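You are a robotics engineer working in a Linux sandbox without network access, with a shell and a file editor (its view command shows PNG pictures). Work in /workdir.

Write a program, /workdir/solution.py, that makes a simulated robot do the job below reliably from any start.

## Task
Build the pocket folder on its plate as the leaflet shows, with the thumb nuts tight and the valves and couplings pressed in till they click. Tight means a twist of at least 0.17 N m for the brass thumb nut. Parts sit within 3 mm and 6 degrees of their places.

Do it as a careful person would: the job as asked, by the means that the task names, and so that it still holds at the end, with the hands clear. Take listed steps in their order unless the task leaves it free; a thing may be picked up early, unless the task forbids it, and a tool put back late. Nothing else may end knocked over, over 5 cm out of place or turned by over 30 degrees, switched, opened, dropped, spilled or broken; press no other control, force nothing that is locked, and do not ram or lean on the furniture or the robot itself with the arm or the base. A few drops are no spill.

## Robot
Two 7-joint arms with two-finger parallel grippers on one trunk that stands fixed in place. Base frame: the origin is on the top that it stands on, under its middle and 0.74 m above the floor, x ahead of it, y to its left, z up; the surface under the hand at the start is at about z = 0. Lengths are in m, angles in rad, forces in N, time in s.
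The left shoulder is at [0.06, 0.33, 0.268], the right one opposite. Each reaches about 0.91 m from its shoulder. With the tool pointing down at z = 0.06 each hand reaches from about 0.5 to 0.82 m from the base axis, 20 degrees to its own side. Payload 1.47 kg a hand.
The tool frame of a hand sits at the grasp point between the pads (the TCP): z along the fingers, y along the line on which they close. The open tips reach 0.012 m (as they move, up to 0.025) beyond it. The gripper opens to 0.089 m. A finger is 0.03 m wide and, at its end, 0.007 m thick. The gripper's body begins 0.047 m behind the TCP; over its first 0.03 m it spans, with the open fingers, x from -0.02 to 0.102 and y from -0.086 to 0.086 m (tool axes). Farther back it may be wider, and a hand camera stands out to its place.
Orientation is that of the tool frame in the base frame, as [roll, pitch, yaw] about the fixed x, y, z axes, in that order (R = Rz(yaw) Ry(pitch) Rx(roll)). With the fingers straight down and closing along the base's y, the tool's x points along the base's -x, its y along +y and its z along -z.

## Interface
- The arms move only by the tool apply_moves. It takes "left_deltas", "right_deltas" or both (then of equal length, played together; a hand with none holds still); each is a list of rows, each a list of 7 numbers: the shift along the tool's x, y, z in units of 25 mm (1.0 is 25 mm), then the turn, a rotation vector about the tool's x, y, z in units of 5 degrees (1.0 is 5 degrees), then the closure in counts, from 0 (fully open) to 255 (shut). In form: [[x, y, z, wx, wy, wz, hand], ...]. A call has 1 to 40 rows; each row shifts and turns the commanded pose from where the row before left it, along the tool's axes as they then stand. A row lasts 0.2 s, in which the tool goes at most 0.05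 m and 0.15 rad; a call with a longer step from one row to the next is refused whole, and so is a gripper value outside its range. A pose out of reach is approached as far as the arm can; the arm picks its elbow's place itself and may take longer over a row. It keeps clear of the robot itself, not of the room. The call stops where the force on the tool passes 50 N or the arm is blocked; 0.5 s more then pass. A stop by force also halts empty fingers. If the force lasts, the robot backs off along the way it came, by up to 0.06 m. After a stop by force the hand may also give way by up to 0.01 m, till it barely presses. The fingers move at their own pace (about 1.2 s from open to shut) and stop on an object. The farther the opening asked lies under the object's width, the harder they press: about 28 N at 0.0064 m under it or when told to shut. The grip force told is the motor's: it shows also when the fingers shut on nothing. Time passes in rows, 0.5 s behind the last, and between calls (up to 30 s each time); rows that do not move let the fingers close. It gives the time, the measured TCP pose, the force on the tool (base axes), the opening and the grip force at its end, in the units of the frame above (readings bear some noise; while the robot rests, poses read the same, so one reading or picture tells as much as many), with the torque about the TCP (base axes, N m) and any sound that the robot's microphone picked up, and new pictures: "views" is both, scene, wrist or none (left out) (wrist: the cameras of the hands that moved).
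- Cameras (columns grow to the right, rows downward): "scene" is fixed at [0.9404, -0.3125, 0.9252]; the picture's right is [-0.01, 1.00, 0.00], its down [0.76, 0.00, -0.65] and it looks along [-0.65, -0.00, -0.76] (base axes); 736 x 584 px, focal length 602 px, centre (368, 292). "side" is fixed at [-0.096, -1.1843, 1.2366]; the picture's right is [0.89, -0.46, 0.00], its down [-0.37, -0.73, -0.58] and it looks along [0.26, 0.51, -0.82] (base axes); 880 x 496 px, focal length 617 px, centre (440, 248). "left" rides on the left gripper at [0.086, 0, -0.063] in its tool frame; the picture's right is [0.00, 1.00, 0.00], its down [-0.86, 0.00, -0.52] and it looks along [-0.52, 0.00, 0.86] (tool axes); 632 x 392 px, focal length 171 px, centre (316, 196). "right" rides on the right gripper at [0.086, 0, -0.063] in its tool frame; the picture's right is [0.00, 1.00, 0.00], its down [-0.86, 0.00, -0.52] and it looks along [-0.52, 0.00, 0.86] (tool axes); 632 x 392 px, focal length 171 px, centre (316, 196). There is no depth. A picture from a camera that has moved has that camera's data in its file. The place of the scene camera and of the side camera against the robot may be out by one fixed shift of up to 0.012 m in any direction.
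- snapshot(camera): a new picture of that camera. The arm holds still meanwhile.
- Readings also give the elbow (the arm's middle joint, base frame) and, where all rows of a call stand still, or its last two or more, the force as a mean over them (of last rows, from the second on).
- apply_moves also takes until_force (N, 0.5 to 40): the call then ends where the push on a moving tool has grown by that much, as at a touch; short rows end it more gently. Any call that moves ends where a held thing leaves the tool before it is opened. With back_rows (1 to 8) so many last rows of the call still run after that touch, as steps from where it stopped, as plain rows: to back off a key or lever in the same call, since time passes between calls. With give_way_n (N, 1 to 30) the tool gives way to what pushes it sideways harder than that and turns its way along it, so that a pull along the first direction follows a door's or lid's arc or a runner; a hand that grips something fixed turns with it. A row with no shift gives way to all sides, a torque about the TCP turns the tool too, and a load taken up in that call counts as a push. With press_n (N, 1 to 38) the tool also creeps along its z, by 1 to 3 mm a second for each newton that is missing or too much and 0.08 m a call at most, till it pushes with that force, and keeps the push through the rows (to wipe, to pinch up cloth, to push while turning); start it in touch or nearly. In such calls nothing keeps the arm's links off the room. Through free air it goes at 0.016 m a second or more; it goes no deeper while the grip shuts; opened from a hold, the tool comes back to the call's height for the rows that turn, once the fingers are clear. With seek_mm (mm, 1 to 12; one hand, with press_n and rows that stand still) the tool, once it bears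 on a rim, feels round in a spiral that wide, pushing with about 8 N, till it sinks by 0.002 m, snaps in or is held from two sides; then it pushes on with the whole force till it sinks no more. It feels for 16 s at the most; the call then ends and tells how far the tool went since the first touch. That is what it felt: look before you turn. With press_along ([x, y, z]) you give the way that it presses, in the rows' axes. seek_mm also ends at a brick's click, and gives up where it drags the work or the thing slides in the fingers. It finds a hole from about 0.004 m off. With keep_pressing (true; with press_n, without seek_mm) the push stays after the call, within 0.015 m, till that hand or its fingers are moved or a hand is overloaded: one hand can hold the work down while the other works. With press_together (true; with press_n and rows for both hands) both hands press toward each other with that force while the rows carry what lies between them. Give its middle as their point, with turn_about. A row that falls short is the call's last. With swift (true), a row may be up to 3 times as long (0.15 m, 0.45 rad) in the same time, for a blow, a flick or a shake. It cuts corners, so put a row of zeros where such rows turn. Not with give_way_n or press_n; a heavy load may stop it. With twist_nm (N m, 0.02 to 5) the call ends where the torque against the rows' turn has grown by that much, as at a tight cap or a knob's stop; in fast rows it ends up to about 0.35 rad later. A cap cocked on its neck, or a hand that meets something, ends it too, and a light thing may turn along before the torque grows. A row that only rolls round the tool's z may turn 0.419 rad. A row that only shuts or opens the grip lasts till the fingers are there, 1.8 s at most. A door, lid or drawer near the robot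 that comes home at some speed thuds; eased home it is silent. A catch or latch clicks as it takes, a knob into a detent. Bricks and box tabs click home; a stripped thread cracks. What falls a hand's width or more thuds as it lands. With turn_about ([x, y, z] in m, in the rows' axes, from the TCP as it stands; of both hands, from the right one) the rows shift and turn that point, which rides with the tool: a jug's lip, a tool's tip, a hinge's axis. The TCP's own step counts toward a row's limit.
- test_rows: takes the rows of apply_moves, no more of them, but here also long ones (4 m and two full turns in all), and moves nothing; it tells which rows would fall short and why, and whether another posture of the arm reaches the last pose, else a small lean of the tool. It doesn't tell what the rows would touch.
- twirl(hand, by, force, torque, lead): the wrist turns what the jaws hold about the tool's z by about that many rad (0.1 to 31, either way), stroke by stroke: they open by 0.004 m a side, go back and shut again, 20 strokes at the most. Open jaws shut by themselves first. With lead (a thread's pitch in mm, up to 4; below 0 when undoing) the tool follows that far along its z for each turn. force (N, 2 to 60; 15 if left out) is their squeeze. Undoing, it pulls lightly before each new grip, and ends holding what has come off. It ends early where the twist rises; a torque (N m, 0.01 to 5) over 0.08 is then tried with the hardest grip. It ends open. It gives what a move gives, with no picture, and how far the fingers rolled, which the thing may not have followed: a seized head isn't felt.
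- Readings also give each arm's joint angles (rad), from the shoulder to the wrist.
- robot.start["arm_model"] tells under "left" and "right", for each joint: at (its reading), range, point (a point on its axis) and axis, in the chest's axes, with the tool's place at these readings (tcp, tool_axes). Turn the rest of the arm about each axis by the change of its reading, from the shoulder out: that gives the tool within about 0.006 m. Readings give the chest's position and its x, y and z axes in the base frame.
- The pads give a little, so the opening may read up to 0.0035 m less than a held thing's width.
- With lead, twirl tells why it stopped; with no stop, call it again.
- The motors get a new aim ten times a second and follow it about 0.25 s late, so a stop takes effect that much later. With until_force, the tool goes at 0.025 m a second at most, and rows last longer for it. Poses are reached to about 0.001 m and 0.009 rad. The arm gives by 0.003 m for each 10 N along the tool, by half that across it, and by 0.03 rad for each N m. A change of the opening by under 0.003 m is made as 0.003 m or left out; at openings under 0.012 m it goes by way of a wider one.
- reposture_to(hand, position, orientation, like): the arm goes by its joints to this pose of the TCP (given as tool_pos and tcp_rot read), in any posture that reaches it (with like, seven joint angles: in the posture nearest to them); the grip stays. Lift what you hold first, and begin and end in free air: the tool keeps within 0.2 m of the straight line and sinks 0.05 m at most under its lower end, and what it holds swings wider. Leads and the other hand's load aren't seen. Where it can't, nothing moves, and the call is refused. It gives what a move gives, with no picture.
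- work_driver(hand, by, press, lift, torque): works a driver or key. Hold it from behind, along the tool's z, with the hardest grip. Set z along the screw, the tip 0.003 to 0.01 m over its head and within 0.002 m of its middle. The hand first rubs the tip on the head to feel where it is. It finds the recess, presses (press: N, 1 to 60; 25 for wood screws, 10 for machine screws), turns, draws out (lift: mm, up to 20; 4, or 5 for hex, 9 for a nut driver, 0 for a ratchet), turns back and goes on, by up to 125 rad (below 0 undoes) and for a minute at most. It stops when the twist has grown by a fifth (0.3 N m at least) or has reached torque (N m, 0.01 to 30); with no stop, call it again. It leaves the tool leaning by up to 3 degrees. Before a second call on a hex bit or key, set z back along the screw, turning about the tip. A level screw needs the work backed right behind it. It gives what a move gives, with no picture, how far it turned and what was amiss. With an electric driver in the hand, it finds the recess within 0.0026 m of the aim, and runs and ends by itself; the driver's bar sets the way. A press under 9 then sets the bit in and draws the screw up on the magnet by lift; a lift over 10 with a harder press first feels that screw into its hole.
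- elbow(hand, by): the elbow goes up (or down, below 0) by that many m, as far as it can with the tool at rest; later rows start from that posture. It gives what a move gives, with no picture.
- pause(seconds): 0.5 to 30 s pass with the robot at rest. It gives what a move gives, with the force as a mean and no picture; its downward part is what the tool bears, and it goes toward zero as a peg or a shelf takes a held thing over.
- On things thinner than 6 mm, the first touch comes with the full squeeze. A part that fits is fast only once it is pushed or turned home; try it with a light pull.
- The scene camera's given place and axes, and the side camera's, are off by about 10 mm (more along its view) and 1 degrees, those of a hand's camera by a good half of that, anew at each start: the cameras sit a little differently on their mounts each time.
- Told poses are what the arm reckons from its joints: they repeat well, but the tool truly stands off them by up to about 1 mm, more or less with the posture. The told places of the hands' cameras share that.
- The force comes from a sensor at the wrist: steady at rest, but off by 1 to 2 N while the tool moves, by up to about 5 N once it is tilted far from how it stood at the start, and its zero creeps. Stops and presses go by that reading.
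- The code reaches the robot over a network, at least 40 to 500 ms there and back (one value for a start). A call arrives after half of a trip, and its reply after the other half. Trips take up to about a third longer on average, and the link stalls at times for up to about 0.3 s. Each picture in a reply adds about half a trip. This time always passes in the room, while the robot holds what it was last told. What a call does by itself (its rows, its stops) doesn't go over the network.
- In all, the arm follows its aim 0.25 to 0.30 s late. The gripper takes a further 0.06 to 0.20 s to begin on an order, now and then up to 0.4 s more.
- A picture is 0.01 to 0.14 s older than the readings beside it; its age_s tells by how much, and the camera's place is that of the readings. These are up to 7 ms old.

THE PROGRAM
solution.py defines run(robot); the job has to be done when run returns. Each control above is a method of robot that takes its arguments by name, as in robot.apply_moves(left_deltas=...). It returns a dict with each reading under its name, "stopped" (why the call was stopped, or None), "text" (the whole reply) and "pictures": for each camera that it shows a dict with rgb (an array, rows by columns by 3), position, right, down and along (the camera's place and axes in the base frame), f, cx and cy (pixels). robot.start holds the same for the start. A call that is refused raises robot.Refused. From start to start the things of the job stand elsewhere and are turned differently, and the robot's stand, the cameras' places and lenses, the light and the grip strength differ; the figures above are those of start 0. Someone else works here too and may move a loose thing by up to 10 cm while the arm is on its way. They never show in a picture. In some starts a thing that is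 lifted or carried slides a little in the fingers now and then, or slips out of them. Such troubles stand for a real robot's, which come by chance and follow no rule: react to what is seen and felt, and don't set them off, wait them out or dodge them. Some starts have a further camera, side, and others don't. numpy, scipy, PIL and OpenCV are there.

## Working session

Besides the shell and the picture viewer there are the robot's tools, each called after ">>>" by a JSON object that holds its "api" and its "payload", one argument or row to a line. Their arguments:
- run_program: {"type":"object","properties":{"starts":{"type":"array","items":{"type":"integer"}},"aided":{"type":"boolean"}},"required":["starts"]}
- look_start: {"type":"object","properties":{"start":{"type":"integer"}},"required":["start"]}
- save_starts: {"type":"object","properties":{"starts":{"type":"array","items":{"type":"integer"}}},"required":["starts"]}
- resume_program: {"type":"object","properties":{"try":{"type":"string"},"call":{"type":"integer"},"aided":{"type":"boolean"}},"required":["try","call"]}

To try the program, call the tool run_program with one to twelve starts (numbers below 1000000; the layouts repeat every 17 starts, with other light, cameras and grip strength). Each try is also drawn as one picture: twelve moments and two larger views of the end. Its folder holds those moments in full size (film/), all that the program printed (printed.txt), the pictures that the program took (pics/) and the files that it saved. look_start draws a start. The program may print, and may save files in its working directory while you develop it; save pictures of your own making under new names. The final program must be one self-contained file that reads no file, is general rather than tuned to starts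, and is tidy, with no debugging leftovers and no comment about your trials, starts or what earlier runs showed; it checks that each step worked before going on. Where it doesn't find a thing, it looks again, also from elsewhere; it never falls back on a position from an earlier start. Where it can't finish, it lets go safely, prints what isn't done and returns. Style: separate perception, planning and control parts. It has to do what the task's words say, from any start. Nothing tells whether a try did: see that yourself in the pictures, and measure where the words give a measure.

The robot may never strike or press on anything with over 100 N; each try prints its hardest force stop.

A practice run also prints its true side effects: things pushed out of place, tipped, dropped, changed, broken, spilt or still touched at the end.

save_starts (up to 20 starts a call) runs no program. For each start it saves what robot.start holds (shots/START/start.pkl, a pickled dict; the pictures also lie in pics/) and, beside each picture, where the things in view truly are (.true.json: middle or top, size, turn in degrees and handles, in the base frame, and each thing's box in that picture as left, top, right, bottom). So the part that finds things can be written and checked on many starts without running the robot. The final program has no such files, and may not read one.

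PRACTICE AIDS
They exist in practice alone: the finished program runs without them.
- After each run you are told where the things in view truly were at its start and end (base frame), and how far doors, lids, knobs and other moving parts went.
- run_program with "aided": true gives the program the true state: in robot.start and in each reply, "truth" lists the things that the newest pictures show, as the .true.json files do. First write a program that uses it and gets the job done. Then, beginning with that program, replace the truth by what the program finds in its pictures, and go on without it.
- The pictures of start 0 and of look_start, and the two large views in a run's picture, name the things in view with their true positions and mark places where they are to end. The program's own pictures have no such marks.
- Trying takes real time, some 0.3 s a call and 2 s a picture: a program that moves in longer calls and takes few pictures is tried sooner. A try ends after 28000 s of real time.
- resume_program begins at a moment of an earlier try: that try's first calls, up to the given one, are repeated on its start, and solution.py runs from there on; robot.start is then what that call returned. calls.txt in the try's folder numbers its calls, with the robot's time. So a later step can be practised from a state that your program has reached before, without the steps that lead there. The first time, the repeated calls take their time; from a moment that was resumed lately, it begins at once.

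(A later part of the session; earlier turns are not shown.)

```bash
cd /workdir; sed -n 241,450p src/d3_transfers.py; cat src/e1_hand.py
```

```text
    def _station(self, side, approach, load, obstacles, near):
        """How an arm gets down along an approach from the height at which it travels, or None."""
        key = side, approach.opening, (np.round([*approach.pose.flat, *approach.back], 4) + 0).tobytes()
        if key not in self._stations:
            space = self.space(side, approach.opening, obstacles, load)
            self._stations[key] = self._way_down(side, space, approach, near)
        return self._stations[key]

    def _way_down(self, side, space, approach, near):
        hover = shift(approach.back) @ approach.pose
        top = space.load.at(approach.pose).tops().max() if space.load else 0
        rise = max(max(TRAVEL_HEIGHT, top) - space.tool.at(hover).floors().min(), 0) * Z
        ways = [[shift(share * (rise + retreat * self.away_from_other(side, hover))) @ hover
                 for share in (0, 0.33, 0.67, 1)] for retreat in (0, 0.03, 0.06)]
        ways = [way for way in ways
                if space.tool.at(way).gaps(space.obstacles, space.LIMIT).min() > 2 * MM]
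        lows = space.postures(approach.pose, near, space.SHY_AT_WORK)
        found = []
        for cost, low in itertools.islice(lows, 4 if ways else 0):
            for way in ways:
                postures = space.arm.follow(low, way)
                if postures is None or space.arm_room(postures, space.SHY_AT_WORK).min() < 0:
                    continue
                room, doubt = space.arm_room(postures[-1])[0], self._doubt(side, postures[-1])
                if room > 0 and doubt < np.inf:
                    total = cost + approach.cost + cramp(room) + cramp(space.tool_room(way[-1])[0])
                    found.append(Station(total + doubt, approach, side, postures[-1], low))
                    if not doubt:
                        return by_cost(found)[0]
                    break
        return by_cost(found)[0] if found else None

    def _doubt(self, side, joints):
        """What it costs that a hand has failed near this pose; too many failures rule it out."""
        tool = self.arms[side].tool
        near = [tried for where, tried in self.failures
                if where == side and distance_between(tool(tried)[0], tool(joints)[0]) < 0.025]
        same = sum(joint_distance(tried, joints) < 0.3 for tried in near)
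        return 2 * len(near) + same if same < 2 and len(near) < 4 else np.inf

    def away_from_other(self, side, pose):
        return unit((place_of(pose) - self.arms[OTHER[side]].shoulder) * (1, 1, 0))

    def _stations_for(self, side, approaches, load, obstacles, near):
        return by_cost(filter(None, (self._station(side, approach, load, obstacles, near)
                                     for approach in approaches)))

    def placings(self, side, held, width, goals, near):
        """The stations at which a held thing, given in the tool's frame, comes to one of the goals."""
        self._stations.clear()
        obstacles = self.scene.obstacles()
        ends = approaches_to_leave(held.kind, Grip(0, inverse(held.pose), width), goals, obstacles)
        return self._stations_for(side, ends, held.boxes, obstacles, near)

    def transfer(self, options, goals, postures, enough=8):
        """The best way to bring a thing to one of the goals, or None; options are things with grips."""
        self._stations.clear()
        around = {thing: self.scene.obstacles(but=thing) for thing in options}
        found = []
        for _, grip, thing in by_cost((grip.cost, grip, thing)
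                                      for thing, grips in options.items() for grip in grips):
            if len(found) >= enough or any(plan.cost < grip.cost + 1 for plan in found):
                break
            obstacles, load = around[thing], thing.shape.boxes.at(inverse(grip.tool))
            start = approach_to_take(thing, grip, obstacles)
            ends = start and approaches_to_leave(thing.kind, grip, goals, obstacles)
            for side, near in postures.items() if ends else ():
                take = self._station(side, start, load, obstacles, near)
                leave = take and self._stations_for(side, ends, load, obstacles, take.joints)
                if leave:
                    found.append(Transfer(grip.cost + take.cost + leave[0].cost, thing, grip, take, goals))
        return by_cost(found)[0] if found else None

    def overheads(self, thing, height, opening, postures):
        """The stations at which the fingertips, pointing down, stand so high over a fitted thing's origin."""
        self._stations.clear()
        obstacles = self.scene.obstacles(but=thing)
        tool = raised(shift(place_of(thing.pose)), height + tip_reach(opening))
        approaches = [Approach(0, tool @ pointing(yaw), HOVER * Z, opening) for yaw in ALL_YAWS]
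        return by_cost(station for side, near in postures.items()
                       for station in self._stations_for(side, approaches, None, obstacles, near))

    def turnings(self, nut, postures):
        """The stations from which a nut can be turned, each with how far the hand may roll either way."""
        obstacles, opening = self.scene.obstacles(but=nut), NUT_WIDTH + 10 * MM
        found = []
        for station in self.overheads(nut, NUT_GRIP, opening, postures):
            space = self.space(station.side, opening, obstacles)
            rolls = np.arange(1, 7) * 0.2
            joints = station.low + np.outer(np.r_[rolls, -rolls], np.eye(7)[6])
            gaps = space.tool.at(space.arm.tool(joints)).gaps(obstacles, space.LIMIT)
            free = (space.arm_room(joints) > 3 * MM) & (np.abs(joints[:, 6]) < 2.8) \
                & (gaps.reshape(len(joints), -1)[:, :FINGER_BOXES].min(1) > MM) \
                & (gaps.reshape(len(joints), -1)[:, FINGER_BOXES:].min(1) > 8 * MM)
            roll = 0.2 * np.cumprod(free.reshape(2, -1).all(0)).sum()
            found += [(station.cost + 1.5 / roll, station, roll)] if roll else []
        return [option[1:] for option in by_cost(found)]

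    def resting_places(self, kind, down, but=None, count=5):
        """For each of the best free spots on the table, the frames there in which a thing may rest."""
        points, room = self.scene.free_spots(but)
        reach = np.min([np.abs(length(points[:, :2] - arm.shoulder[:2]) - 0.4)
                        for arm in self.arms.values()], 0)
        score = np.minimum(room - kind.shape.radius, 0.1) - 0.25 * reach \
            - 0.05 * length(points - place_of(self.scene.plate.pose))
        boxes, obstacles = kind.shape.boxes.at(kind.resting(down)), self.scene.obstacles(but)
        for index in np.argsort(-score)[:150]:
            places = [planar(*points[index, :2], yaw) for yaw in ALL_YAWS]
            places = [place for place in places if count and score[index] > -np.inf
                      and boxes.at(place).gaps(obstacles, 0.02).min() > 0.01]
            if places:
                score[length(points - points[index]) < 0.1] = -np.inf
                count -= 1
                yield places

    def _relay(self, thing, grips, down, onward, postures, worth=np.inf, drop=0.0):
        """A transfer that lays a thing where the onward way costs less than worth, or None.

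        The thing may be let go so far above the table.
        """
        kind, obstacles = thing.kind, self.scene.obstacles(but=thing)
        options = {thing: [grip for grip in grips if approach_to_take(thing, grip, obstacles)]}

        def to(places, enough):
            goals = [place @ rest for place in places for rest in kind.rests(down)]
            plan = self.transfer(options, [raised(goal, drop) for goal in goals], postures, enough)
            return plan and plan._replace(goals=goals)

        for places in self.resting_places(kind, down, but=thing) if options[thing] else ():
            if to(places, 1):
                ranked = by_cost((onward(Thing(kind, place @ kind.resting(down))), place) for place in places)
                ranked = [place for cost, place in ranked if cost < worth]
                for count in (2, len(ranked)) if ranked else ():
                    plan = to(ranked[:count], 4)
                    if plan and plan.cost < worth:
                        return plan
        return None

    def _cost(self, thing, grips, goals, postures):
        plan = self.transfer({thing: grips}, goals, postures, 2)
        return plan.cost if plan else np.inf

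    def _onward(self, things, goals, postures):
        """For things that lie about as usual the straight transfer, or else a relay."""
        straight = self.transfer({thing: usual_grips(thing.kind) for thing in things}, goals, postures)
        if straight and straight.cost < self.AWKWARD:
            return straight
        plans = (self._relay(thing, usual_grips(thing.kind), thing.kind.down,
                             lambda laid: self._cost(laid, usual_grips(laid.kind), goals, postures),
                             postures, straight.cost - 1.5 if straight else np.inf) for thing in things)
        return next(filter(None, plans), straight)

    def _righting(self, thing, postures):
        """A transfer that lays a thing in the open, as it usually lies or on the way to that."""
        kind, floor = thing.kind, floor_at(self.scene.plate, thing.middle)
        usual = [raised(rest, DROP) for rest in kind.rests(kind.down)]
        for down, goes_on in way_stations(thing):
            further = list(free_grips(Thing(kind, kind.resting(down)), 0, kind.down)) if goes_on else []

            def onward(laid):
                goals = [planar(*laid.middle[:2], yaw) @ rest for rest in usual for yaw in ALL_YAWS]
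                return self._cost(laid, further, goals, postures) if goes_on else 0

            plan = self._relay(thing, free_grips(thing, floor, down), down, onward, postures, drop=DROP)
            if plan:
                return plan
        return None

    def _shove(self, thing, postures):
        """A push that brings a thing out of a tight place to where it can be gripped, or None."""
        kind, obstacles, ways = thing.kind, self.scene.obstacles(but=thing), []
        floor = floor_at(self.scene.plate, thing.middle)
        grips = [grip for down, _ in way_stations(thing) for grip in free_grips(thing, floor, down)]
        grips = grips[::len(grips) // 16 + 1]

        def freedom(way):
            moved = Thing(kind, shift(way) @ thing.pose)
            return np.mean([bool(approach_to_take(moved, grip, obstacles)) for grip in grips] or 0)

        least, now = min(thing.boxes.at(shift(2 * MM * Z)).gaps(obstacles, MM).min(), 0) - MM, freedom(0 * Z)
        for (x, y), distance in itertools.product(circle(1, corners=24), (0.02, 0.035, 0.05)):
            way = distance * np.array([x, y, 0])
            swept = thing.boxes.at([shift(share * way + 2 * MM * Z) for share in np.linspace(0.2, 1, 5)])
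            if swept.gaps(obstacles, MM).min() > least and freedom(way) > now:
                ways.append((20 * distance - 4 * freedom(way), way))
        self._stations.clear()
        for cost, way in by_cost(ways):
            approaches = by_cost(approaches_to_push(thing, way, floor, obstacles))
            for station in by_cost(station for side, near in postures.items() for station in self._stations_for(
                    side, approaches[:6], None, self.scene.obstacles(), near)):
                if self.arms[station.side].follow(station.low, [shift(way) @ station.approach.pose]) is not None:
                    return Shove(cost + station.cost, thing, station, way)
        return None

    def next_move(self, things, goals, postures):
        """The next move that brings one of the things toward a goal; what lies amiss comes first."""
        groups = [[thing] for thing in things if not thing.lies_as_usual]
        for group in groups + [[thing for thing in things if thing.lies_as_usual]]:
            move = self._onward([thing for thing in group if thing.lean < 30 * DEG], goals, postures)
            for remedy, thing in itertools.product((self._righting, self._shove), group):
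                move = move or remedy(thing, postures)
            if move:
                return move
        return None


# =============================================================================
# Control
# =============================================================================

class Setback(Exception):
    """A step didn't work; the message tells how."""


class Lost(Setback):
    """A part is not where it should be and may lie anyhow; the guess tells where it was left."""

    def __init__(self, message, guess=None):
        super().__init__(message)
        self.guess = guess


class Hopeless(Exception):
    """A step can't be done."""


class Hand:
    """One arm with its gripper and camera.  Both hands share the newest readings."""

    ROW_SHIFT, ROW_TURN = 0.025, 5 * DEG
    GIVE = 0.3 * MM
    SQUEEZE = 7 * MM
    TOUCH = 5

    def __init__(self, robot, side, readings):
        self.robot, self.side, self.readings = robot, side, readings
        self.arm = Linkage(side, robot.start)
        self.mount = inverse(self.pose) @ camera_pose(robot.start["pictures"][side])
        self.correction = np.eye(4)
        self.aim, self.asked = self.pose, self.opening
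        self.held, self.held_width = None, 0.0
        self._unloaded = np.zeros(3)

    def _read(self, name):
        return np.array(self.readings[f"{self.side}_{name}"])

    @property
    def pose(self):
        return frame(Rotation.from_euler("xyz", self._read("tcp_rot")).as_matrix(),
                     self._read("tool_pos"))

    @property
    def joints(self):
        return self._read("joint angles") * self.arm.signs

    @property
    def opening(self):
        return float(self._read("grip_width"))

    @property
    def force(self):
        return self._read("contact_force")

    @property
    def load(self):
        """The force on the tool over what it read when it last stood free."""
        return self.force - self._unloaded

    @property
    def load_pose(self):
        return self.pose @ self.held.pose

    def pose_for(self, load_pose):
        return load_pose @ inverse(self.held.pose)

    def _note(self, reply, goal=None, slack=1.5 * MM):
        """Keeps the readings, and the commanded pose as far as it is known."""
        self.readings.update(reply)
        off = np.full(6, np.inf) if goal is None else untwist(inverse(goal) @ self.pose)
        slack += 1.5 * self.GIVE * max(length(self.force) - 2, 0)
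        reached = length(off[:3]) < slack and length(off[3:]) < 10 * slack
        self.aim = goal if reached and not reply["stopped"] else self.pose
        if self.held and (self.opening < self.held_width - 2.5 * MM
                          or "left the tool" in (reply["stopped"] or "")):
            name, self.held = self.held.kind.name, None
            raise Lost(f"the {name} slipped out of the fingers")
        return reply

    def _rows(self, goal, step, roll=0.1):
        away = place_of(goal) - place_of(self.aim)
        turning = untwist(inverse(self.aim) @ goal)[3:]
        count = int(np.clip(np.ceil(max(length(away) / step, length(turning) / roll)), 1, 37))
        rows, pose = [], self.aim
        for _ in range(count):
            six = np.r_[away @ pose[:3, :3], turning] / count
            rows.append(np.r_[six[:3] / self.ROW_SHIFT, six[3:] / self.ROW_TURN])
            pose = pose @ twist(six)
        return rows

    def _play(self, rows, goal, **options):
        closure = np.clip(255 * (1 - self.asked / FULL_OPENING), 0, 255)
        rows = [np.r_[row, closure].tolist() for row in rows]
        try:
            return self._note(self.robot.apply_moves(**{f"{self.side}_deltas": rows}, **options), goal)
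        except self.robot.Refused as refusal:
            raise Setback(f"a move was refused: {refusal}") from refusal

    def move(self, goal, step=0.025, **options):
        """Goes straight to a pose and comes to rest there."""
        return self._play(self._rows(goal, step) + [np.zeros(6)] * 2, goal, **options)

    def reach(self, goal, step=0.025, **options):
        """Like move, through free air: not to get there is a setback."""
        for _ in range(3):
            if self.move(goal, step, **options)["stopped"]:
                raise Setback(f"the {self.side} hand met something on its way")
            if self.aim is goal:
                self._unloaded = self.force
                return
        raise Setback(f"the {self.side} hand fell short of its goal")

    def touch(self, goal):
        """Goes slowly toward a pose till something is met; tells whether something was."""
        start, way = self.aim, unit(place_of(goal) - place_of(self.aim))
        stopped = self.move(goal, 2.5 * MM, until_force=self.TOUCH)["stopped"] or ""
        if "row's line" in stopped:
            self.aim = shift(way * (way @ (place_of(self.pose) - place_of(start)))) @ start
        return bool(stopped)

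    def set_opening(self, opening):
        if abs(opening - self.asked) > MM:
            self.asked = opening
            self._play([np.zeros(6)], self.aim)

    def shut_on(self, width):
        """Shuts the fingers as on a thing of that width, and tells where they have stopped."""
        self.set_opening(width - self.SQUEEZE)
        if self.opening > width + 2 * MM:
            self._play([np.zeros(6)] * 4, self.aim)
        return self.opening

    def squeeze(self, width):
        if not -4 * MM < self.shut_on(width) - width < 2 * MM:
            raise Setback(f"the fingers shut to {self.opening / MM:.1f} mm, not {width / MM:.1f} mm")

    def grasp(self, kind, grip, planned):
        """Takes hold of a thing with a grip that was planned for the given pose of the tool."""
        self.squeeze(grip.width)
        along_pads = untwist(inverse(self.pose) @ planned) * (1, 0, 1, 0, 1, 0)
        self.held = Thing(kind, twist(along_pads) @ inverse(grip.tool))
        self.held_width = self.opening

    def let_go(self, opening):
        self.held = None
        self.set_opening(opening)

    def go_by_joints(self, joints):
        goal = self.arm.tool(joints)[0]
        return self._note(self.robot.reposture_to(
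            hand=self.side, position=place_of(goal).tolist(),
            orientation=Rotation.from_matrix(goal[:3, :3]).as_euler("xyz").tolist(),
            like=(joints * self.arm.signs).tolist()), goal, slack=8 * MM)

    def feel_round(self, radius):
        """Feels for a pin under the held thing with a light pressure, then takes that off again."""
        self._play([np.zeros(6)] * 5, None, press_n=9, press_along=(-self.pose[2, :3]).tolist(),
                   seek_mm=radius / MM)
        self.aim = raised(self.pose, -self.GIVE * max(self.load[2], 0))
        self.move(self.pose)

    def push(self, force, lowest):
        """Pushes straight down, up to a force and not below a height; tells whether it clicked.

        The arm gives way sideways under the load, so each step also steers it back.
        """
        line, aim, clicked = self.pose, self.aim, False
        while not clicked and self.load[2] < force and self.pose[2, 3] > lowest:
            line = shift(self.GIVE / 3 * self.load * (1, 1, 0)) @ line
            back = (place_of(line) - place_of(self.pose)) * (1, 1, 0)
            upright = line[:3, :3] @ self.pose[:3, :3].T
            self.aim, aim = aim, frame(upright @ aim[:3, :3], place_of(aim) + back - 1.5 * MM * Z)
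            reply = self.move(aim)
            clicked = "heard: snap" in reply["text"] or "heard: click" in reply["text"]
            if reply["stopped"]:
                return clicked
        self.aim = aim
        self.move(self.pose)
        return clicked

    def roll(self, goal, **options):
        """Turns about the fingers' direction to a pose; tells whether the call ran to its end."""
        rise = self._rows(raised(self.aim, goal[2, 3] - self.aim[2, 3]), 0.025)
        angle = untwist(inverse(self.aim) @ goal)[5]
        count = int(np.ceil(abs(angle) / 0.3 + 1e-6))
        rows = [np.r_[0, 0, 0, 0, 0, angle / count / self.ROW_TURN]] * count
        return not self._play(rise + rows + [np.zeros(6)], goal, **options)["stopped"]

    def picture(self):
        reply = self.robot.snapshot(camera=self.side)
        return reply["pictures"][self.side]
```

```bash
cd /workdir; cat src/e2_rig.py
```

```text
class Rig:
    """Both arms among the things: travels, looks, and keeps the scene up to date."""

    LOOKING_TILTS, CLOSE_TILTS = np.array([31, 10, 50]) * DEG, np.array([-10, 0]) * DEG

    def __init__(self, robot):
        self.robot, readings = robot, dict(robot.start)
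        self.hands = {side: Hand(robot, side, readings) for side in SIDES}
        self.scene = Scene([hand.arm.shoulder for hand in self.hands.values()])
        self.planner = Planner(self.scene, {side: hand.arm for side, hand in self.hands.items()},
                               self.postures)
        self.active, self.last_spot = "left", np.array([0.3, 0, 0])

    @property
    def postures(self):
        return {side: hand.joints for side, hand in self.hands.items()}

    def travel(self, hand, goals):
        """Goes by the joints to the first of the postures to which a way is found."""
        space = self.planner.space(hand.side, hand.opening, self.scene.obstacles(),
                                   hand.held and hand.held.boxes, self.postures[OTHER[hand.side]])
        self._back_away(hand, space)
        for patience, (index, goal) in itertools.product((40, 1500), enumerate(goals[:4])):
            for variant in range(2 if patience < 100 else 3):
                path = PathPlanner(space, hand.joints, goal).plan(patience, variant)
                if path and self._follow(hand, path):
                    return index
        self.planner.failures += [(hand.side, goal) for goal in goals[:4]]
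        raise Setback(f"the {hand.side} arm found no way")

    def _back_away(self, hand, space):
        """Draws a hand back from the other arm where it is too close to it for travelling."""
        for _ in range(3):
            room = space.arm_room(hand.joints)[0]
            goal = shift(0.03 * self.planner.away_from_other(hand.side, hand.aim)) @ hand.aim
            if room < 0 and room < space.arm_room(hand.joints, shy=0)[0] \
                    and space.tool_room(goal)[0] > PathPlanner.TOOL_MARGIN:
                hand.move(goal)

    def _follow(self, hand, path, splits=3):
        """Goes through the postures, by halves where a step is refused; tells whether it got there."""
        for joints in path:
            try:
                if hand.go_by_joints(joints)["stopped"]:
                    raise Setback(f"the {hand.side} arm was stopped on its way")
            except self.robot.Refused:
                if not (splits and self._follow(hand, [(hand.joints + joints) / 2, joints], splits - 1)):
                    return False
            if not hand.arm.alike(hand.joints, joints):
                return False
        return True

    def lift(self, hand, height=TRAVEL_HEIGHT):
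        """Rises straight up till the gripper and its load are so high over the table."""
        boxes = Boxes.joined([gripper(hand.opening).boxes] + ([hand.held.boxes] if hand.held else []))
        missing = height - boxes.at(hand.pose).floors().min()
        if missing > 5 * MM:
            hand.move(raised(hand.aim, missing))

    def arrive(self, hand, stations):
        """Brings a hand to the hover of the first station to which a way is found."""
        station = stations[self.travel(hand, [station.joints for station in stations])]
        try:
            hand.reach(shift(station.approach.back) @ station.approach.pose)
        except Setback:
            self.planner.failures.append((hand.side, station.joints))
            raise
        return station

    def park(self, hand):
        parked = self.planner.parked[hand.side]
        if not hand.arm.alike(hand.joints, parked):
            self.travel(hand, [parked])

    def use(self, side):
        """Gives a hand, with the other one out of its way."""
        self.park(self.hands[OTHER[side]])
        self.active = side
        return self.hands[side]

    def view(self, hand):
        other = self.hands[OTHER[hand.side]]
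        own = arm_balls(hand.arm, hand.joints)[np.flatnonzero(BALL_LINK < 5)]
        balls = np.vstack([MAST_BALLS, own, arm_balls(other.arm, other.joints)])
        return View(hand.picture(), hand.pose, hand.opening, balls, hand.correction)

    def look(self, side, spot, distance, yaws=ALL_YAWS, tilts=LOOKING_TILTS, overhead=False):
        """A view of a spot from about that far, or None where the arm can't get there."""
        hand = self.hands[side]
        goals = self.planner.lookouts(side, hand.opening, hand.mount, np.asarray(spot, float),
                                      distance, hand.joints, yaws, tilts, overhead)
        try:
            if goals:
                self.travel(self.use(side), goals)
                hand.move(hand.aim)
                return self.view(hand)
        except Setback as setback:
            print(f"no view: {setback}")
        return None

    def look_at(self, spot, distance, **options):
        """A view of a spot with whichever hand can take it, or None."""
        side = self.planner.nearer_side(spot + 0.05 * SIDES[self.active] * Y)
        for side, farther in itertools.product((side, OTHER[side]), (1, 1.25)):
            view = self.look(side, spot, distance * farther, **options)
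            if view:
                return view
        return None

    def look_round(self):
        view = self.look_at(self.last_spot * (1, 1, 0), 0.2)
        if view:
            self.scene.observe(view)

    def inspect(self, thing):
        """Looks at a thing from as close by as the fingers allow."""
        view = self.look_at(thing.middle, 0.115, tilts=self.CLOSE_TILTS, overhead=True) \
            or self.look_at(thing.middle, 0.19)
        if view:
            self.scene.observe(view)
        thing.inspected = True
        if not self.scene.is_sure(thing):
            self.scene.forget(thing)

    def find_fixtures(self):
        """Finds the plate and the leaflet from high up, and calibrates both cameras on the plate."""
        for hand in self.hands.values():
            self.lift(hand, 0.36)
        self.planner.parked = self.postures
        plate, view = self._locate_plate()
        self.scene.plate = Body(PLATE, plate)
        self.planner.choose_parking()
        side = self.planner.nearer_side(place_of(plate))
        leaflet = self._locate_leaflet(side, plate, view)
        self.scene.leaflet = Body(LEAFLET, leaflet @ shift((-0.02, 0, 0)))
        self.planner.floor = PARTS_HEIGHT
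        views = self._calibrate(side, plate_is_known=False)
        leaflet = self.scene.plate.pose @ inverse(plate) @ leaflet
        self.scene.leaflet.pose = refine_leaflet(views, leaflet)
        views += self._calibrate(OTHER[side], plate_is_known=True)
        for view in views:
            self.scene.observe(view)

    def _locate_plate(self):
        ahead = np.array([0, -30, 30, -60, 60]) * DEG
        for x, y in ((0.38, 0.15), (0.38, -0.15), (0.33, 0.42), (0.33, -0.42), (0.5, 0), (0.25, 0)):
            view = self.look("left" if y >= 0 else "right", (x, y, 0), 0.48, ahead)
            evidence, plate = find_plate(view) if view else (0, None)
            if evidence > 0.6:
                return plate, view
        raise Setback("the plate was not found")

    def _locate_leaflet(self, side, plate, view):
        ahead = heading(plate[:3, 0]) + np.array([0, -30, 30, -60, 60]) * DEG
        for x, y in ((0.08, 0), (0.08, 0.1), (0.08, -0.1), (0, 0)):
            evidence, leaflet = find_leaflet([view], plate) if view else (0, None)
            if evidence > 0.7 and Outline(view, LEAFLET, leaflet).share > 0.6:
                return leaflet
            view = self.look(side, carry(plate, (x, y, 0)), 0.48, ahead)
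        raise Setback("the leaflet was not found")

    def _calibrate(self, side, plate_is_known):
        hand, plate, views = self.hands[side], self.scene.plate, []
        first = heading(hand.pose[:3, 0])
        for k, (distance, tilt) in enumerate(((0.27, 31), (0.2, 5), (0.25, 31), (0.19, 15), (0.24, 40),
                                              (0.3, 20), (0.22, 20), (0.26, 5))):
            yaws = first + (72 * k + 36 * (k > 4) + np.array([0, -20, 20])) * DEG
            view = self.look(side, plate.middle, distance, yaws, np.array([tilt, 20]) * DEG)
            views += [view] if view else []
            if len(views) >= 4 and k >= 4:
                hand.correction, pose = calibrate(views, plate.pose, plate_is_known)
                if np.mean([Outline(view, PLATE, pose).evidence() for view in views]) > 0.6:
                    plate.pose = plate.pose if plate_is_known else pose
                    return views
        raise Setback(f"the {side} camera could not be calibrated on the plate")

    def search(self, kinds, centre, radius=0.63, height=0.24, enough=np.inf):
        """Looks over the unseen table round a centre till enough things of each kind are found."""
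        scene = self.scene
        for _ in range(45):
            lacking = [kind for kind in kinds if len(scene.sure(kind)) < min(scene.wanted(kind), enough)]
            if not lacking:
                return True
            doubtful = [thing for kind in lacking for thing in scene.at_hand(kind)
                        if not scene.is_sure(thing)]
            complete = all(len(scene.at_hand(kind)) >= min(scene.wanted(kind), enough)
                           for kind in lacking)
            spot = None if doubtful and complete \
                else scene.next_spot(centre, radius, SIDES[self.active])
            if spot is not None:
                view = self.look_at(spot, height)
                if view:
                    scene.observe(view)
            elif doubtful:
                here = place_of(self.hands[self.active].pose)
                self.inspect(min(doubtful, key=lambda thing: length(thing.middle - here)))
            else:
                break
        return False

    def retrieve(self, kind, known, guess=None, radius=0.2):
        """Looks farther and farther round the last spot for a part that is none of the known ones."""
        scene, tried, best = self.scene, [], None
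        self.planner.floor = STRAY_HEIGHT
        scene.forget(guess)
        for guess in itertools.chain([guess] if guess else [], self._stray_guesses(kind, known, radius)):
            if all(length(guess.middle - middle) > 0.4 * kind.shape.radius for middle in tried):
                tried.append(guess.middle)
                thing = self._examine(guess, scene.fixtures + known)
                best = max(filter(None, (best, thing)), key=lambda each: each.evidence, default=None)
                if len(tried) > 15 or (best and best.evidence > kind.proof):
                    break
        self.planner.floor = PARTS_HEIGHT
        if best and best.evidence > kind.proof - 0.12:
            scene.adopt(best)

    def _stray_guesses(self, kind, known, radius):
        """Looks here and there, and yields what might be the part: the best guesses first."""
        scene, spot, poor = self.scene, self.last_spot * (1, 1, 0), []
        scene.forget_seen()
        for count in range(1, 25):
            view = spot is not None and self.look_at(spot, 0.21)
            if view:
                scene.observe(view)
                known[:] = [thing for thing in known if thing in scene.loose]
                yield from [thing for thing in scene.loose if thing.kind is kind and thing not in known]
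                guesses = strays(view, kind, scene.plate, scene.fixtures + known)
                good = [guess for guess in guesses[:2] if guess.evidence > kind.proof - 0.1]
                poor += guesses[len(good):]
                yield from good
            if count % 4 == 1:
                poor.sort(key=lambda guess: length(guess.middle - self.last_spot) / 3 - guess.evidence)
                yield from poor[:2]
                del poor[:2]
            spot = scene.next_spot(self.last_spot, radius * (1 + count / 12), SIDES[self.active])

    def _examine(self, guess, others):
        """Looks at a guessed thing from three sides; gives the thing that fits the views best, or None."""
        first = heading(self.hands[self.active].pose[:3, 0])
        self.scene.suspects = [guess]
        views = [self.look_at(guess.middle, 0.17, tilts=np.array([0, 10, 25]) * DEG,
                              yaws=first + (side + np.array([0, -25, 25, -50, 50])) * DEG)
                 for side in (0, 120, 240)]
        self.scene.suspects = []
        views = [view for view in views if view]
        return examine(views, guess.kind, guess.middle, self.scene.plate, others) if views else None
```

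```bash
cd /workdir; cat src/f_fitter.py src/g_job.py; cat dev/hooks.py dev/inject.py dev/sum.sh dev/lg.sh
```

```text
class Fitter:
    """Takes parts up and brings them home; checks each step, and starts over where it fails."""

    TRIES = 14
    SEATED = 2.2 * MM
    THREAD, PITCH, TIGHT = 6 * MM, 1 * MM, 0.25
    MOUTH, DETENT = 3.5 * MM, 4.7 * MM
    NUDGE, HELD_PUSH, FULL_PUSH = 9, 24, 41

    def __init__(self, rig):
        self.rig, self.scene, self.planner = rig, rig.scene, rig.planner

    def fit(self, kind, base, offset):
        """Brings a part of a kind to its seat on a base, and gives it as it sits there."""
        for _ in range(self.TRIES):
            goals = spins(kind, base.pose @ offset)
            move = self._plan(kind, goals)
            known = [thing for thing in self.scene.certain() if thing is not move.thing]
            try:
                if isinstance(move, Shove):
                    self._shove(move)
                    self.rig.retrieve(kind, known)
                elif move.goals is goals:
                    return self._install(self._take(move), base, goals)
                else:
                    self._lay_down(self._take(move), move.goals)
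            except Setback as setback:
                print(f"{kind.name}: {setback}")
                lost = self.clear_hands() or setback
                if isinstance(lost, Lost):
                    self.rig.retrieve(kind, known, lost.guess)
                elif move.thing in self.scene.loose and not move.thing.lies_as_usual:
                    self.rig.retrieve(kind, known, move.thing)
                else:
                    self.rig.look_round()
        raise Hopeless(f"a {kind.name} could not be fitted")

    def _plan(self, kind, goals):
        """The next move; where there is none, it looks for more parts, each time more closely."""
        rig, scene = self.rig, self.scene
        rig.search([kind], rig.last_spot, enough=len(scene.at_hand(kind)))
        for height in (0.24, 0.19, None, None):
            move = self.planner.next_move(scene.sure(kind), goals, rig.postures)
            if move:
                return move
            self.planner.failures.clear()
            scene.forget_seen()
            if len(scene.sure(kind)) == scene.wanted(kind):
                for thing in scene.sure(kind):
                    rig.retrieve(kind, [other for other in scene.certain() if other is not thing], thing)
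            elif height:
                rig.search([kind], rig.last_spot, height=height, enough=len(scene.sure(kind)) + 1)
            else:
                rig.retrieve(kind, scene.certain(), radius=0.4)
        raise Hopeless(f"no {kind.name} was found that can be taken")

    def _go_to(self, thing, station):
        """Brings a hand to the hover over a loose thing, and takes a last look at that."""
        hand = self.rig.use(station.side)
        hand.set_opening(station.approach.opening)
        self.rig.last_spot = thing.middle
        self.rig.arrive(hand, [station])
        if not self.scene.confirm(self.rig.view(hand), thing):
            raise (Setback if thing.lies_as_usual else Lost)("it doesn't lie where it was seen")
        return hand

    def _shove(self, shove):
        """Pushes a thing gently along with the shut fingertips."""
        thing, seen, station = shove.thing, shove.thing.middle, shove.station
        hand = self._go_to(thing, station)
        if length(thing.middle - seen) > 3 * MM:
            raise Setback("it lies otherwise than it seemed")
        self.planner.failures.append((hand.side, station.joints))
        hand.reach(station.approach.pose, until_force=hand.TOUCH)
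        self.scene.forget(thing)
        hand.touch(shift(shove.way) @ station.approach.pose)
        hand.move(shift(HOVER * Z - 0.1 * shove.way) @ hand.aim)
        self.rig.lift(hand)
        self.rig.last_spot = seen + shove.way

    def _take(self, transfer):
        """Picks a thing up, and gives the hand that holds it."""
        thing, grip, station = transfer.thing, transfer.grip, transfer.station
        hand = self._go_to(thing, station)
        approach = approach_to_take(thing, grip, self.scene.obstacles(but=thing))
        if not approach or distance_between(approach.pose, station.approach.pose) > 0.015:
            raise Setback("it lies otherwise than it seemed")
        hover = shift(approach.back) @ approach.pose
        hand.set_opening(approach.opening)
        hand.reach(hover)
        try:
            hand.reach(approach.pose, until_force=hand.TOUCH + 2)
            hand.grasp(thing.kind, grip, approach.pose)
        except Setback:
            self.planner.failures.append((hand.side, station.joints))
            hand.set_opening(approach.opening)
            hand.move(hover)
            raise
        self.scene.loose.remove(thing)
        hand.reach(hover)
        self.rig.lift(hand)
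        return hand

    def _bring(self, hand, goals, leeways=(0,)):
        """Carries the held thing to a hover over one of the goals, and gives that goal."""
        for leeway in leeways:
            stations = self.planner.placings(hand.side, hand.held, hand.held_width,
                                             [raised(goal, leeway) for goal in goals], hand.joints)
            if stations:
                return raised(self.rig.arrive(hand, stations).approach.pose @ hand.held.pose, -leeway)
        raise Setback("it can't be brought to its place as it is held")

    def _line_up(self, hand, goal, base=None):
        """Measures the held thing and its base anew, and holds it just over its goal."""
        view, held = self.rig.view(hand), hand.held
        evidence, pose = measure_in_hand(view, held)
        if evidence > 0.7 * held.kind.chance:
            held.pose = pose
        if base in self.scene.fitted:
            others = self.scene.bodies(but=base) + [Body(held.shape, hand.load_pose)]
            pose = measure_seated(view, base, others)
            goal, base.pose = pose @ inverse(base.pose) @ goal, pose
        grip = Grip(0, inverse(held.pose), hand.held_width)
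        started = raised(goal, self.DETENT if held.kind in PLUGS else 0)
        if base and not approaches_to_leave(held.kind, grip, [started], self.scene.obstacles(), -MM):
            raise Setback("it has slid too far in the fingers")
        hand.reach(hand.pose_for(raised(goal, held.kind.entry + 5 * MM if base else 0.015)))
        return goal

    @staticmethod
    def _lower(hand, goal):
        """Lowers the held thing till it touches, and tells how high over its goal it stands."""
        hand.touch(raised(hand.aim, goal[2, 3] - (hand.aim @ hand.held.pose)[2, 3] - 2.5 * MM))
        return hand.load_pose[2, 3] - goal[2, 3]

    def _leave(self, hand):
        hand.let_go(hand.held_width + RELEASE)
        hand.move(raised(hand.aim, HOVER))

    def _lay_down(self, hand, goals):
        kind = hand.held.kind
        goal = self._line_up(hand, self._bring(hand, goals, (0, DROP, 2 * DROP, 3 * DROP)))
        self._lower(hand, goal)
        left = Thing(kind, unspun(kind, goal))
        thing = Thing(kind, settled(left, self.scene.plate))
        self.scene.adopt(thing)
        self._leave(hand)
        shows = left.lies_as_usual and self.scene.confirm(self.rig.view(hand), thing)
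        self.rig.lift(hand, max(TRAVEL_HEIGHT, thing.top + 0.02))
        if not shows:
            raise Lost("it has been laid down and must be looked at anew", thing)

    def _install(self, hand, base, goals):
        kind = hand.held.kind
        goal = self._bring(hand, goals)
        for attempt in range(2 if kind in PLUGS else 3):
            goal = self._line_up(hand, goal, base)
            if self._find_hole(hand, goal) if kind in PLUGS else self._find_pins(hand, goal, attempt):
                break
            hand.move(hand.pose_for(raised(goal, hand.load_pose[2, 3] - goal[2, 3] + 3 * MM)))
            hand.reach(hand.pose_for(raised(goal, kind.entry + 0.02)))
        else:
            raise Setback("it doesn't go into its place")
        thing = Thing(kind, goal)
        if kind in PLUGS:
            self._plug_in(hand, thing)
        else:
            self._leave(hand)
            self._verify(hand, Thing(kind, raised(goal, self.THREAD)) if kind is NUT else thing)
            self.scene.fitted.append(thing)
        return thing

    def _find_pins(self, hand, goal, attempt):
        """Brings the held thing down onto its pins; tells whether it went there."""
        kind = hand.held.kind
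        home = self.SEATED + (self.THREAD if kind is NUT else 0)
        height = self._lower(hand, goal)
        for _ in range(2):
            if home < height < kind.entry + 3 * MM:
                hand.feel_round((3 + attempt) * MM)
                height = self._lower(hand, goal)
        return height < home

    def _find_hole(self, hand, goal):
        """Tries the held plug at its hole and close round it; tells whether its stem went in."""
        entry = hand.held.kind.entry
        for x, y in np.vstack([(0, 0), circle(1.6 * MM, corners=6)[[0, 3, 1, 4, 2, 5]]]):
            hand.reach(hand.pose_for(shift((x, y, entry + 4 * MM)) @ goal))
            if self._lower(hand, goal) > entry + 3 * MM:
                return False
            if hand.load_pose[2, 3] - goal[2, 3] > entry - self.MOUTH:
                hand.push(self.NUDGE, hand.pose_for(raised(goal, self.DETENT))[2, 3])
            if hand.load_pose[2, 3] - goal[2, 3] < entry - self.MOUTH:
                return True
        return False

    def _plug_in(self, hand, plug):
        """Pushes a plug home as it is held, or where the grip is too weak for that, from above."""
        self.scene.fitted.append(plug)
        try:
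            clicked = hand.push(self.HELD_PUSH, hand.pose_for(raised(plug.pose, -MM))[2, 3])
        except Lost:
            clicked = False
        self._leave(hand)
        self.rig.lift(hand)
        used = []
        for _ in range(0 if clicked else 5):
            try:
                if self._press_home(plug, used):
                    return
            except Lost:
                self.scene.fitted.remove(plug)
                raise
            except Setback as setback:
                print(f"{plug.kind.name}: {setback}")
        if not clicked:
            raise Hopeless(f"a {plug.kind.name} stands in its hole but doesn't click")

    def _press_home(self, plug, used):
        """Takes a plug that stands in its hole by the neck and pushes; tells whether it is home.

        The fingers set it straight as they shut, so they come from another side each time.
        """
        kind, opening = plug.kind, 32 * MM
        height = kind.shoulder + tip_reach(kind.neck) - tip_reach(opening)
        self.rig.lift(self.rig.hands[self.rig.active])
        stations = self.planner.overheads(plug, height, opening, self.rig.postures)
        if not stations:
            raise Hopeless(f"no hand can press the {kind.name} in")
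        stations.sort(key=lambda station: station.cost + 3 * sum(
            (station.approach.pose[:3, 1] @ axis) ** 2 for axis in used[-1:]))
        hand = self.rig.use(stations[0].side)
        hand.set_opening(opening)
        home = self.rig.arrive(hand, [each for each in stations if each.side == hand.side]).approach.pose
        used.append(home[:3, 1])
        try:
            for height in (self.DETENT + 2 * MM, kind.entry):
                hand.set_opening(opening)
                hand.reach(raised(home, height), until_force=hand.TOUCH)
                if hand.shut_on(kind.neck) < kind.neck + 2 * MM:
                    break
            if hand.opening < kind.neck - 4 * MM:
                raise Lost("it doesn't stand in its hole")
            clicked = hand.push(self.FULL_PUSH, home[2, 3] - 1.5 * MM)
            return clicked or -MM < hand.pose[2, 3] - home[2, 3] < 2.2 * MM
        finally:
            hand.set_opening(opening)
            hand.move(raised(home, HOVER))

    def _verify(self, hand, thing):
        """Makes sure with a picture, or with a second one from above, that a thing sits in place."""
        rivals = [raised(thing.pose, height) for height in (5 * MM, thing.kind.entry)]
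        rivals.append(thing.pose @ turn(Z, np.pi))
        view = self.rig.view(hand)
        self.rig.lift(hand)
        if not stands_at(view, thing, self.scene.bodies(), rivals):
            view = self.rig.look_at(thing.middle, 0.16)
            if view and not stands_at(view, thing, self.scene.bodies(), rivals):
                raise Lost("it doesn't show in its place", thing)

    def tighten(self, nut):
        """Screws down a nut that sits on its stud."""
        top = self.THREAD
        for _ in range(4):
            try:
                options = self.planner.turnings(nut, self.rig.postures)
                if not options:
                    raise Hopeless("no hand can turn the nut")
                station, roll = options[0]
                hand = self.rig.use(station.side)
                hand.set_opening(station.approach.opening)
                self.rig.arrive(hand, [station])
                top = self._turn_till_tight(hand, station.approach, roll, top)
                hand.move(raised(hand.aim, HOVER))
                return self._verify(hand, nut)
            except Setback as setback:
                print(f"thumb nut: {setback}")
                self.planner.failures += [(station.side, station.joints)] * 2
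                self.clear_hands()
        raise Hopeless("a thumb nut could not be tightened")

    def _turn_till_tight(self, hand, approach, roll, top):
        """Turns stroke by stroke, following the thread down, till the twist has risen twice."""
        def pose(angle, height):
            return raised(approach.pose, height) @ turn(Z, angle)

        hand.reach(pose(0, top), until_force=hand.TOUCH + 2)
        stops, fall = 0, self.PITCH * roll / np.pi
        for _ in range(int(2 * self.THREAD / fall)):
            hand.roll(pose(-roll, top))
            if distance_between(hand.pose, pose(-roll, top)) > 1.5 * MM:
                hand.reach(pose(-roll, top))
            hand.squeeze(NUT_WIDTH)
            top = max(top - fall, 0)
            stops = 0 if hand.roll(pose(roll, top), twist_nm=self.TIGHT) else stops + 1
            hand.set_opening(approach.opening)
            if stops == 2:
                return top
        raise Setback("it doesn't come up tight")

    def clear_hands(self):
        """Lays down what is held and lifts the hands clear; gives the loss if that goes wrong."""
        self.rig.last_spot = place_of(self.rig.hands[self.rig.active].pose)
        for hand in self.rig.hands.values():
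            try:
                self.rig.lift(hand)
                if hand.held:
                    self._put_away(hand)
            except Lost as lost:
                print(lost)
                self.rig.last_spot = place_of(hand.pose)
                self.clear_hands()
                return lost
        return None

    def _put_away(self, hand):
        """Lays the held thing in the open, as usual if it can; else it is set down where it is."""
        kind = hand.held.kind
        for down in [kind.down] + kind.ends + kind.likely_faces:
            for places in self.planner.resting_places(kind, down):
                try:
                    return self._lay_down(hand, [place @ rest for place in places for rest in kind.rests(down)])
                except Lost:
                    raise
                except Setback:
                    self.rig.lift(hand)
        hand.touch(raised(hand.aim, -Body(kind.shape, hand.load_pose).floor))
        guess = Thing(kind, hand.load_pose)
        self._leave(hand)
        raise Lost(f"the {kind.name} had to be set down where it was", guess)


# =============================================================================
# The job
# =============================================================================

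# A step names the part, its seat, and the earlier step whose part bears that seat.
Step = namedtuple("Step", "name kind seat base", defaults=[None])

STEPS = [Step("the template", TEMPLATE, TEMPLATE_SEAT)]
STEPS += [Step(f"bar {i + 1}", kind, BAR_SEATS[i])
          for kind, i in ((LONG_BAR, 0), (LONG_BAR, 3), (SHORT_BAR, 1), (SHORT_BAR, 2))]
STEPS += [Step(f"cylinder {i + 1}", CYLINDER, seat) for i, seat in enumerate(CYLINDER_SEATS)]
STEPS += [Step(f"thumb nut {i + 1}", NUT, seat @ NUT_SEAT) for i, seat in enumerate(CYLINDER_SEATS)]
STEPS += [Step(f"valve {i + 1}", VALVE, VALVE_SEAT, f"cylinder {i + 1}") for i in range(4)]
STEPS += [Step("the manifold", MANIFOLD, MANIFOLD_SEAT),
          Step("the red coupling", RED_COUPLING, RED_SEAT, "the manifold"),
          Step("the green coupling", GREEN_COUPLING, GREEN_SEAT, "the manifold")]


def run(robot):
    rig = Rig(robot)
    fitter, done = Fitter(rig), {}
    try:
        rig.find_fixtures()
        rig.search(KINDS, rig.scene.plate.middle)
        for step in STEPS:
            thing = fitter.fit(step.kind, done.get(step.base, rig.scene.plate), step.seat)
            if step.kind is NUT:
                fitter.tighten(thing)
            done[step.name] = thing
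    except (Setback, Hopeless) as trouble:
        print(f"Stopped: {trouble}.")
    try:
        fitter.clear_hands()
        for hand in rig.hands.values():
            rig.park(hand)
    except Setback as setback:
        print(f"The arms stay where they are: {setback}.")
    missing = [step.name for step in STEPS if step.name not in done]
    print(f"Not done: {', '.join(missing)}." if missing else "The folder is built.")
# development only: logs calls and views
exec(open('/workdir/dev/lib.py').read())
import traceback,inspect,shutil
LOG=dict(views=[],marks=[]); CALLS=[int(os.environ.get('CALL0',0))]; T0=time.time(); OUT=open('log.txt','w',buffering=1)
shutil.copytree('/workdir/src','src_used',dirs_exist_ok=True)
_print=print
def note(*a): _print(*a,file=OUT)
def print(*a,**k): _print('[%d]'%CALLS[0],*a,**k); note('PRINT',*a)
def who():
    f=sys._getframe(2); names=[]
    while f and len(names)<3:
        n=f.f_code.co_name
        if f.f_code.co_filename.startswith('/workdir/src') and not n.startswith(('_play','_note','<','move','_follow','go_by','picture','view','action')): names.append(n)
        f=f.f_back
    return '<'.join(names)
class Proxy:
    def __init__(s,r): s._r=r; s.start=r.start; s.Refused=r.Refused
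    def __getattr__(s,n):
        f=getattr(s._r,n)
        def g(**k):
            CALLS[0]+=1
            try: o=f(**k)
            except s.Refused as e: CALLS[0]-=1; note(CALLS[0],'REFUSED',n,who(),str(e)[:30],np.round(k.get('position',0),3),np.round(k.get('like',0),2)); LOG.setdefault('refused',[]).append((k,RIGS[-1].postures,RIGS[-1].hands[k.get('hand','left')].opening)); raise
            side=k.get('hand') or k.get('camera') or ('left' if 'left_deltas' in k else 'right')
            if 'truth' in o and o['truth']: LOG['truth']=o['truth']
            if n=='test_rows': return o
            if n=='snapshot': note(CALLS[0],'snap',side,who(),'view',len(LOG['views'])); return o
            extra=[l for l in o['text'].split('\n') if not l.startswith(('left_','right_','chest','clock','stops so far','hardest press')) and 'joints allow' not in l]
            note('%d %.0fs %s %s %s'%(CALLS[0],o['clock'],side[0],n[:5],who()),np.round(np.array(o[side+'_tool_pos'])*1000,1),'F',o[side+'_contact_force'],'T',o[side+'_torque'],'w',o[side+'_grip_width'],*[e[:200] for e in extra],*(['q',o[side+'_joint angles']] if n[:5]=='repos' or 'roll' in who() else []))
            LOG['clock']=o['clock']
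            return o
        return g
_view=Rig.view; _init=View.__init__
def init(s,picture,tool,opening,balls,correction):
    _init(s,picture,tool,opening,balls,correction); p=dict(picture); p['rgb']=cv2.imencode('.png',picture['rgb'])[1]; s.raw=dict(call=CALLS[0],picture=p,tool=tool,opening=opening,balls=balls)
View.__init__=init
def view(s,hand):
    v=_view(s,hand); v.raw.update(side=hand.side,tag=who(),held=hand.held and (hand.held.kind.name,hand.held.pose.copy()),state=state(s),truth=LOG.get('truth'),joints=s.postures); LOG['views'].append(v.raw); return v
Rig.view=view
def state(rig):
    sc=rig.scene; return dict(plate=sc.plate and sc.plate.pose,leaflet=sc.leaflet and sc.leaflet.pose,loose=[(t.kind.name,t.pose,t.evidence,t.pixel,t.support) for t in sc.loose],fitted=[(t.kind.name,t.pose) for t in sc.fitted],corr={k:h.correction for k,h in rig.hands.items()},ground=np.array(sc.ground))
RIGS=[]; _rinit=Rig.__init__
def rinit(s,robot): _rinit(s,robot); RIGS.append(s)
Rig.__init__=rinit
def spy(owner,name,show):
    f=owner[name] if isinstance(owner,dict) else inspect.getattr_static(owner,name); static=isinstance(f,staticmethod); f=f.__func__ if static else f
    def g(*a,**k):
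        t=time.process_time(); r=f(*a,**k)
        try: note('   #',name,show(r,*a),*(['cpu %.1f'%(time.process_time()-t)] if time.process_time()-t>1 else []))
        except Exception as e: note('   # spy',name,repr(e))
        return r
    if isinstance(owner,dict): owner[name]=g
    else: setattr(owner,name,staticmethod(g) if static else g)
def six(a,b): return np.round(untwist(inverse(a)@b)/[MM,MM,MM,DEG,DEG,DEG],1)
def tdesc(p): return 'None' if not p else '%s %s c%.1f tilt%.0f op%.0f at %s'%(p.thing.kind.name,p.station.side,p.cost,np.degrees(np.arcsin(p.station.approach.pose[2,0])),(p.station.approach.opening-(p.grip.width if hasattr(p,'grip') else 0))/MM,np.round(p.thing.middle,3))
exec(open('/workdir/dev/spies.py').read())
def dump(robot):
    sys.stdout.flush()
    LOG['start']={k:v for k,v in robot.start.items() if k!='pictures'}; LOG['end']=state(RIGS[-1]); LOG['mount']={k:h.mount for k,h in RIGS[-1].hands.items()}
    pickle.dump(LOG,open('log.pkl','wb')); print('fitted %d, clock %.0f cpu %.0f real %.0f views %d'%(len(LOG['end']['fitted']),LOG.get('clock',0),time.process_time(),time.time()-T0,len(LOG['views'])))
def logged(job):
    def run(robot):
        try: job(Proxy(robot))
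        except Exception: print(traceback.format_exc()[-400:])
        finally: dump(robot)
    return run
def devjob(order):
    def job(robot):
        rig=Rig(robot); f=Fitter(rig); rig.find_fixtures(); rig.search(KINDS,rig.scene.plate.middle); done={}
        for name,kind,base,seat in order:
            try:
                if base is None or base in done:
                    done[name]=f.fit(kind,done[base] if base else rig.scene.plate,seat)
                    if kind is NUT: f.tighten(done[name])
            except (Setback,Hopeless) as e:
                print('STOP',name,e); f.clear_hands()
        for h in rig.hands.values(): rig.park(h)
    return logged(job)
ORDER=[('t',TEMPLATE,None,TEMPLATE_SEAT)]+[('b%d'%i,k,None,BAR_SEATS[i]) for k,i in ((LONG_BAR,0),(LONG_BAR,3),(SHORT_BAR,1),(SHORT_BAR,2))]+[('c%d'%i,CYLINDER,None,s) for i,s in enumerate(CYLINDER_SEATS)]+[('n%d'%i,NUT,None,s@NUT_SEAT) for i,s in enumerate(CYLINDER_SEATS)]+[('v%d'%i,VALVE,'c%d'%i,VALVE_SEAT) for i in range(4)]+[('m',MANIFOLD,None,MANIFOLD_SEAT),('r',RED_COUPLING,'m',RED_SEAT),('g',GREEN_COUPLING,'m',GREEN_SEAT)]
def only(*names): return devjob([o for o in ORDER if o[0] in names])
KN={k.name:k for k in KINDS}
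def resumed(folder,call,body):
    """Rebuilds the rig as it was at a call of an earlier try, then runs body(rig,fitter)."""
    CALLS[0]=call
    def job(robot):
        L=pickle.load(open('/workdir/runs/%s/log.pkl'%folder,'rb')); st=[v['state'] for v in L['views'] if v['call']<=call][-1]; held=[v['held'] for v in L['views'] if v['call']<=call][-1]
        start={**L['start'],**robot.start}; start['arm_model']=L['start']['arm_model']; start['pictures']={}
        for s in SIDES:
            c=frame(Rotation.from_euler('xyz',start[s+'_tcp_rot']).as_matrix(),start[s+'_tool_pos'])@L['mount'][s]
            start['pictures'][s]=dict(right=c[:3,0],down=c[:3,1],along=c[:3,2],position=c[:3,3])
        robot.start=start; rig=Rig(robot); sc=rig.scene
        sc.plate=Body(PLATE,st['plate']); rig.planner.choose_parking(); rig.planner.floor=PARTS_HEIGHT; sc.leaflet=Body(LEAFLET,st['leaflet'])
        sc.loose=[Thing(KN[n],*r) for n,*r in st['loose']]; sc.fitted=[Thing(KN[n],T) for n,T in st['fitted']]; sc.ground=list(st['ground'])
        for s,h in rig.hands.items(): h.correction=st['corr'][s]
        rig.active=max(SIDES,key=lambda s:np.abs(rig.postures[s]-rig.planner.parked[s]).max()); h=rig.hands[rig.active]
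        if held and start[h.side+'_gripper_force']>8 and h.opening>0.005: h.held=Thing(KN[held[0]],held[1]); h.held_width=h.opening; h.asked=h.opening-h.SQUEEZE
        body(rig,Fitter(rig))
    return logged(job)
# development only: lets parts fall on purpose while they are carried
def inject(first=0.55,later=0.12):
    go=Hand.go_by_joints; grasp=Hand.grasp; fit_=Fitter.fit; S=dict(n=0,armed=False,rnd=None)
    def f(s,*a): S['n']=0; S['rnd']=S['rnd'] or np.random.default_rng(int(abs(s.scene.plate.pose[0,3])*1e6)); return fit_(s,*a)
    def g(s,*a): grasp(s,*a); S['armed']=S['rnd'].random()<(later if S['n'] else first); S['n']+=1
    def h(s,joints):
        if not (s.held and S['armed']): return go(s,joints)
        rnd=S['rnd']; way=place_of(s.arm.tool(joints)[0])-place_of(s.pose); go(s,s.joints+rnd.uniform(0.05,0.95)*(joints-s.joints)); S['armed']=False
        step=unit(way*(1,1,0))*rnd.uniform(0.002,0.016); row=np.r_[step@s.aim[:3,:3]/0.025,0,0,0]; shut=255*(1-s.asked/FULL_OPENING); op=s.held_width+3*MM; name=s.held.kind.name; s.held=None; s.asked=op
        s._note(s.robot.apply_moves(**{s.side+'_deltas':[[*row,shut]]+[[*row,255*(1-op/FULL_OPENING)]]*3}))
        raise Lost('INJECTED drop of %s at %s'%(name,np.round(place_of(s.pose),3)))
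    Hand.go_by_joints,Hand.grasp,Fitter.fit=h,g,f
#!/bin/bash
# sum.sh run start from to [pattern]
awk -v a=${3:-0} -v b=${4:-99999} '$1 ~ /^[0-9]+$/ {c=$1} c>=a && c<=b && ($1=="#" || $1=="PRINT") {print c, $0}' runs/$(printf %03d $1)_start$2/log.txt | grep -E "${5:-PRINT|_plan|_examine|strays}" | sed -E 's/ +/ /g; s/# //; s/\[ /[/g; s/ \]/]/g; s/\b0\././g' | cut -c1-${W:-150}
#!/bin/bash
# lg.sh run start fromcall tocall ; T=1 keeps torques
awk -v a=${3:-0} -v b=${4:-99999} '$1 ~ /^[0-9]+$/ {c=$1} c>=a && c<=b' runs/$(printf %03d $1)_start$2/log.txt | sed -E -e 's/<fit<job//; s/<job<run//; s/; the commanded pose.*//; s/apply //; s/, /,/g; s/ \((left|right) hand\)//; s/the force on the tool changed by as much as was asked/touch/; s/<_install//; s/ +/ /g' | if [ -z "$T" ]; then sed -e 's/ T \[[^]]*\]//'; else cat; fi | cut -c1-${W:-170}
```

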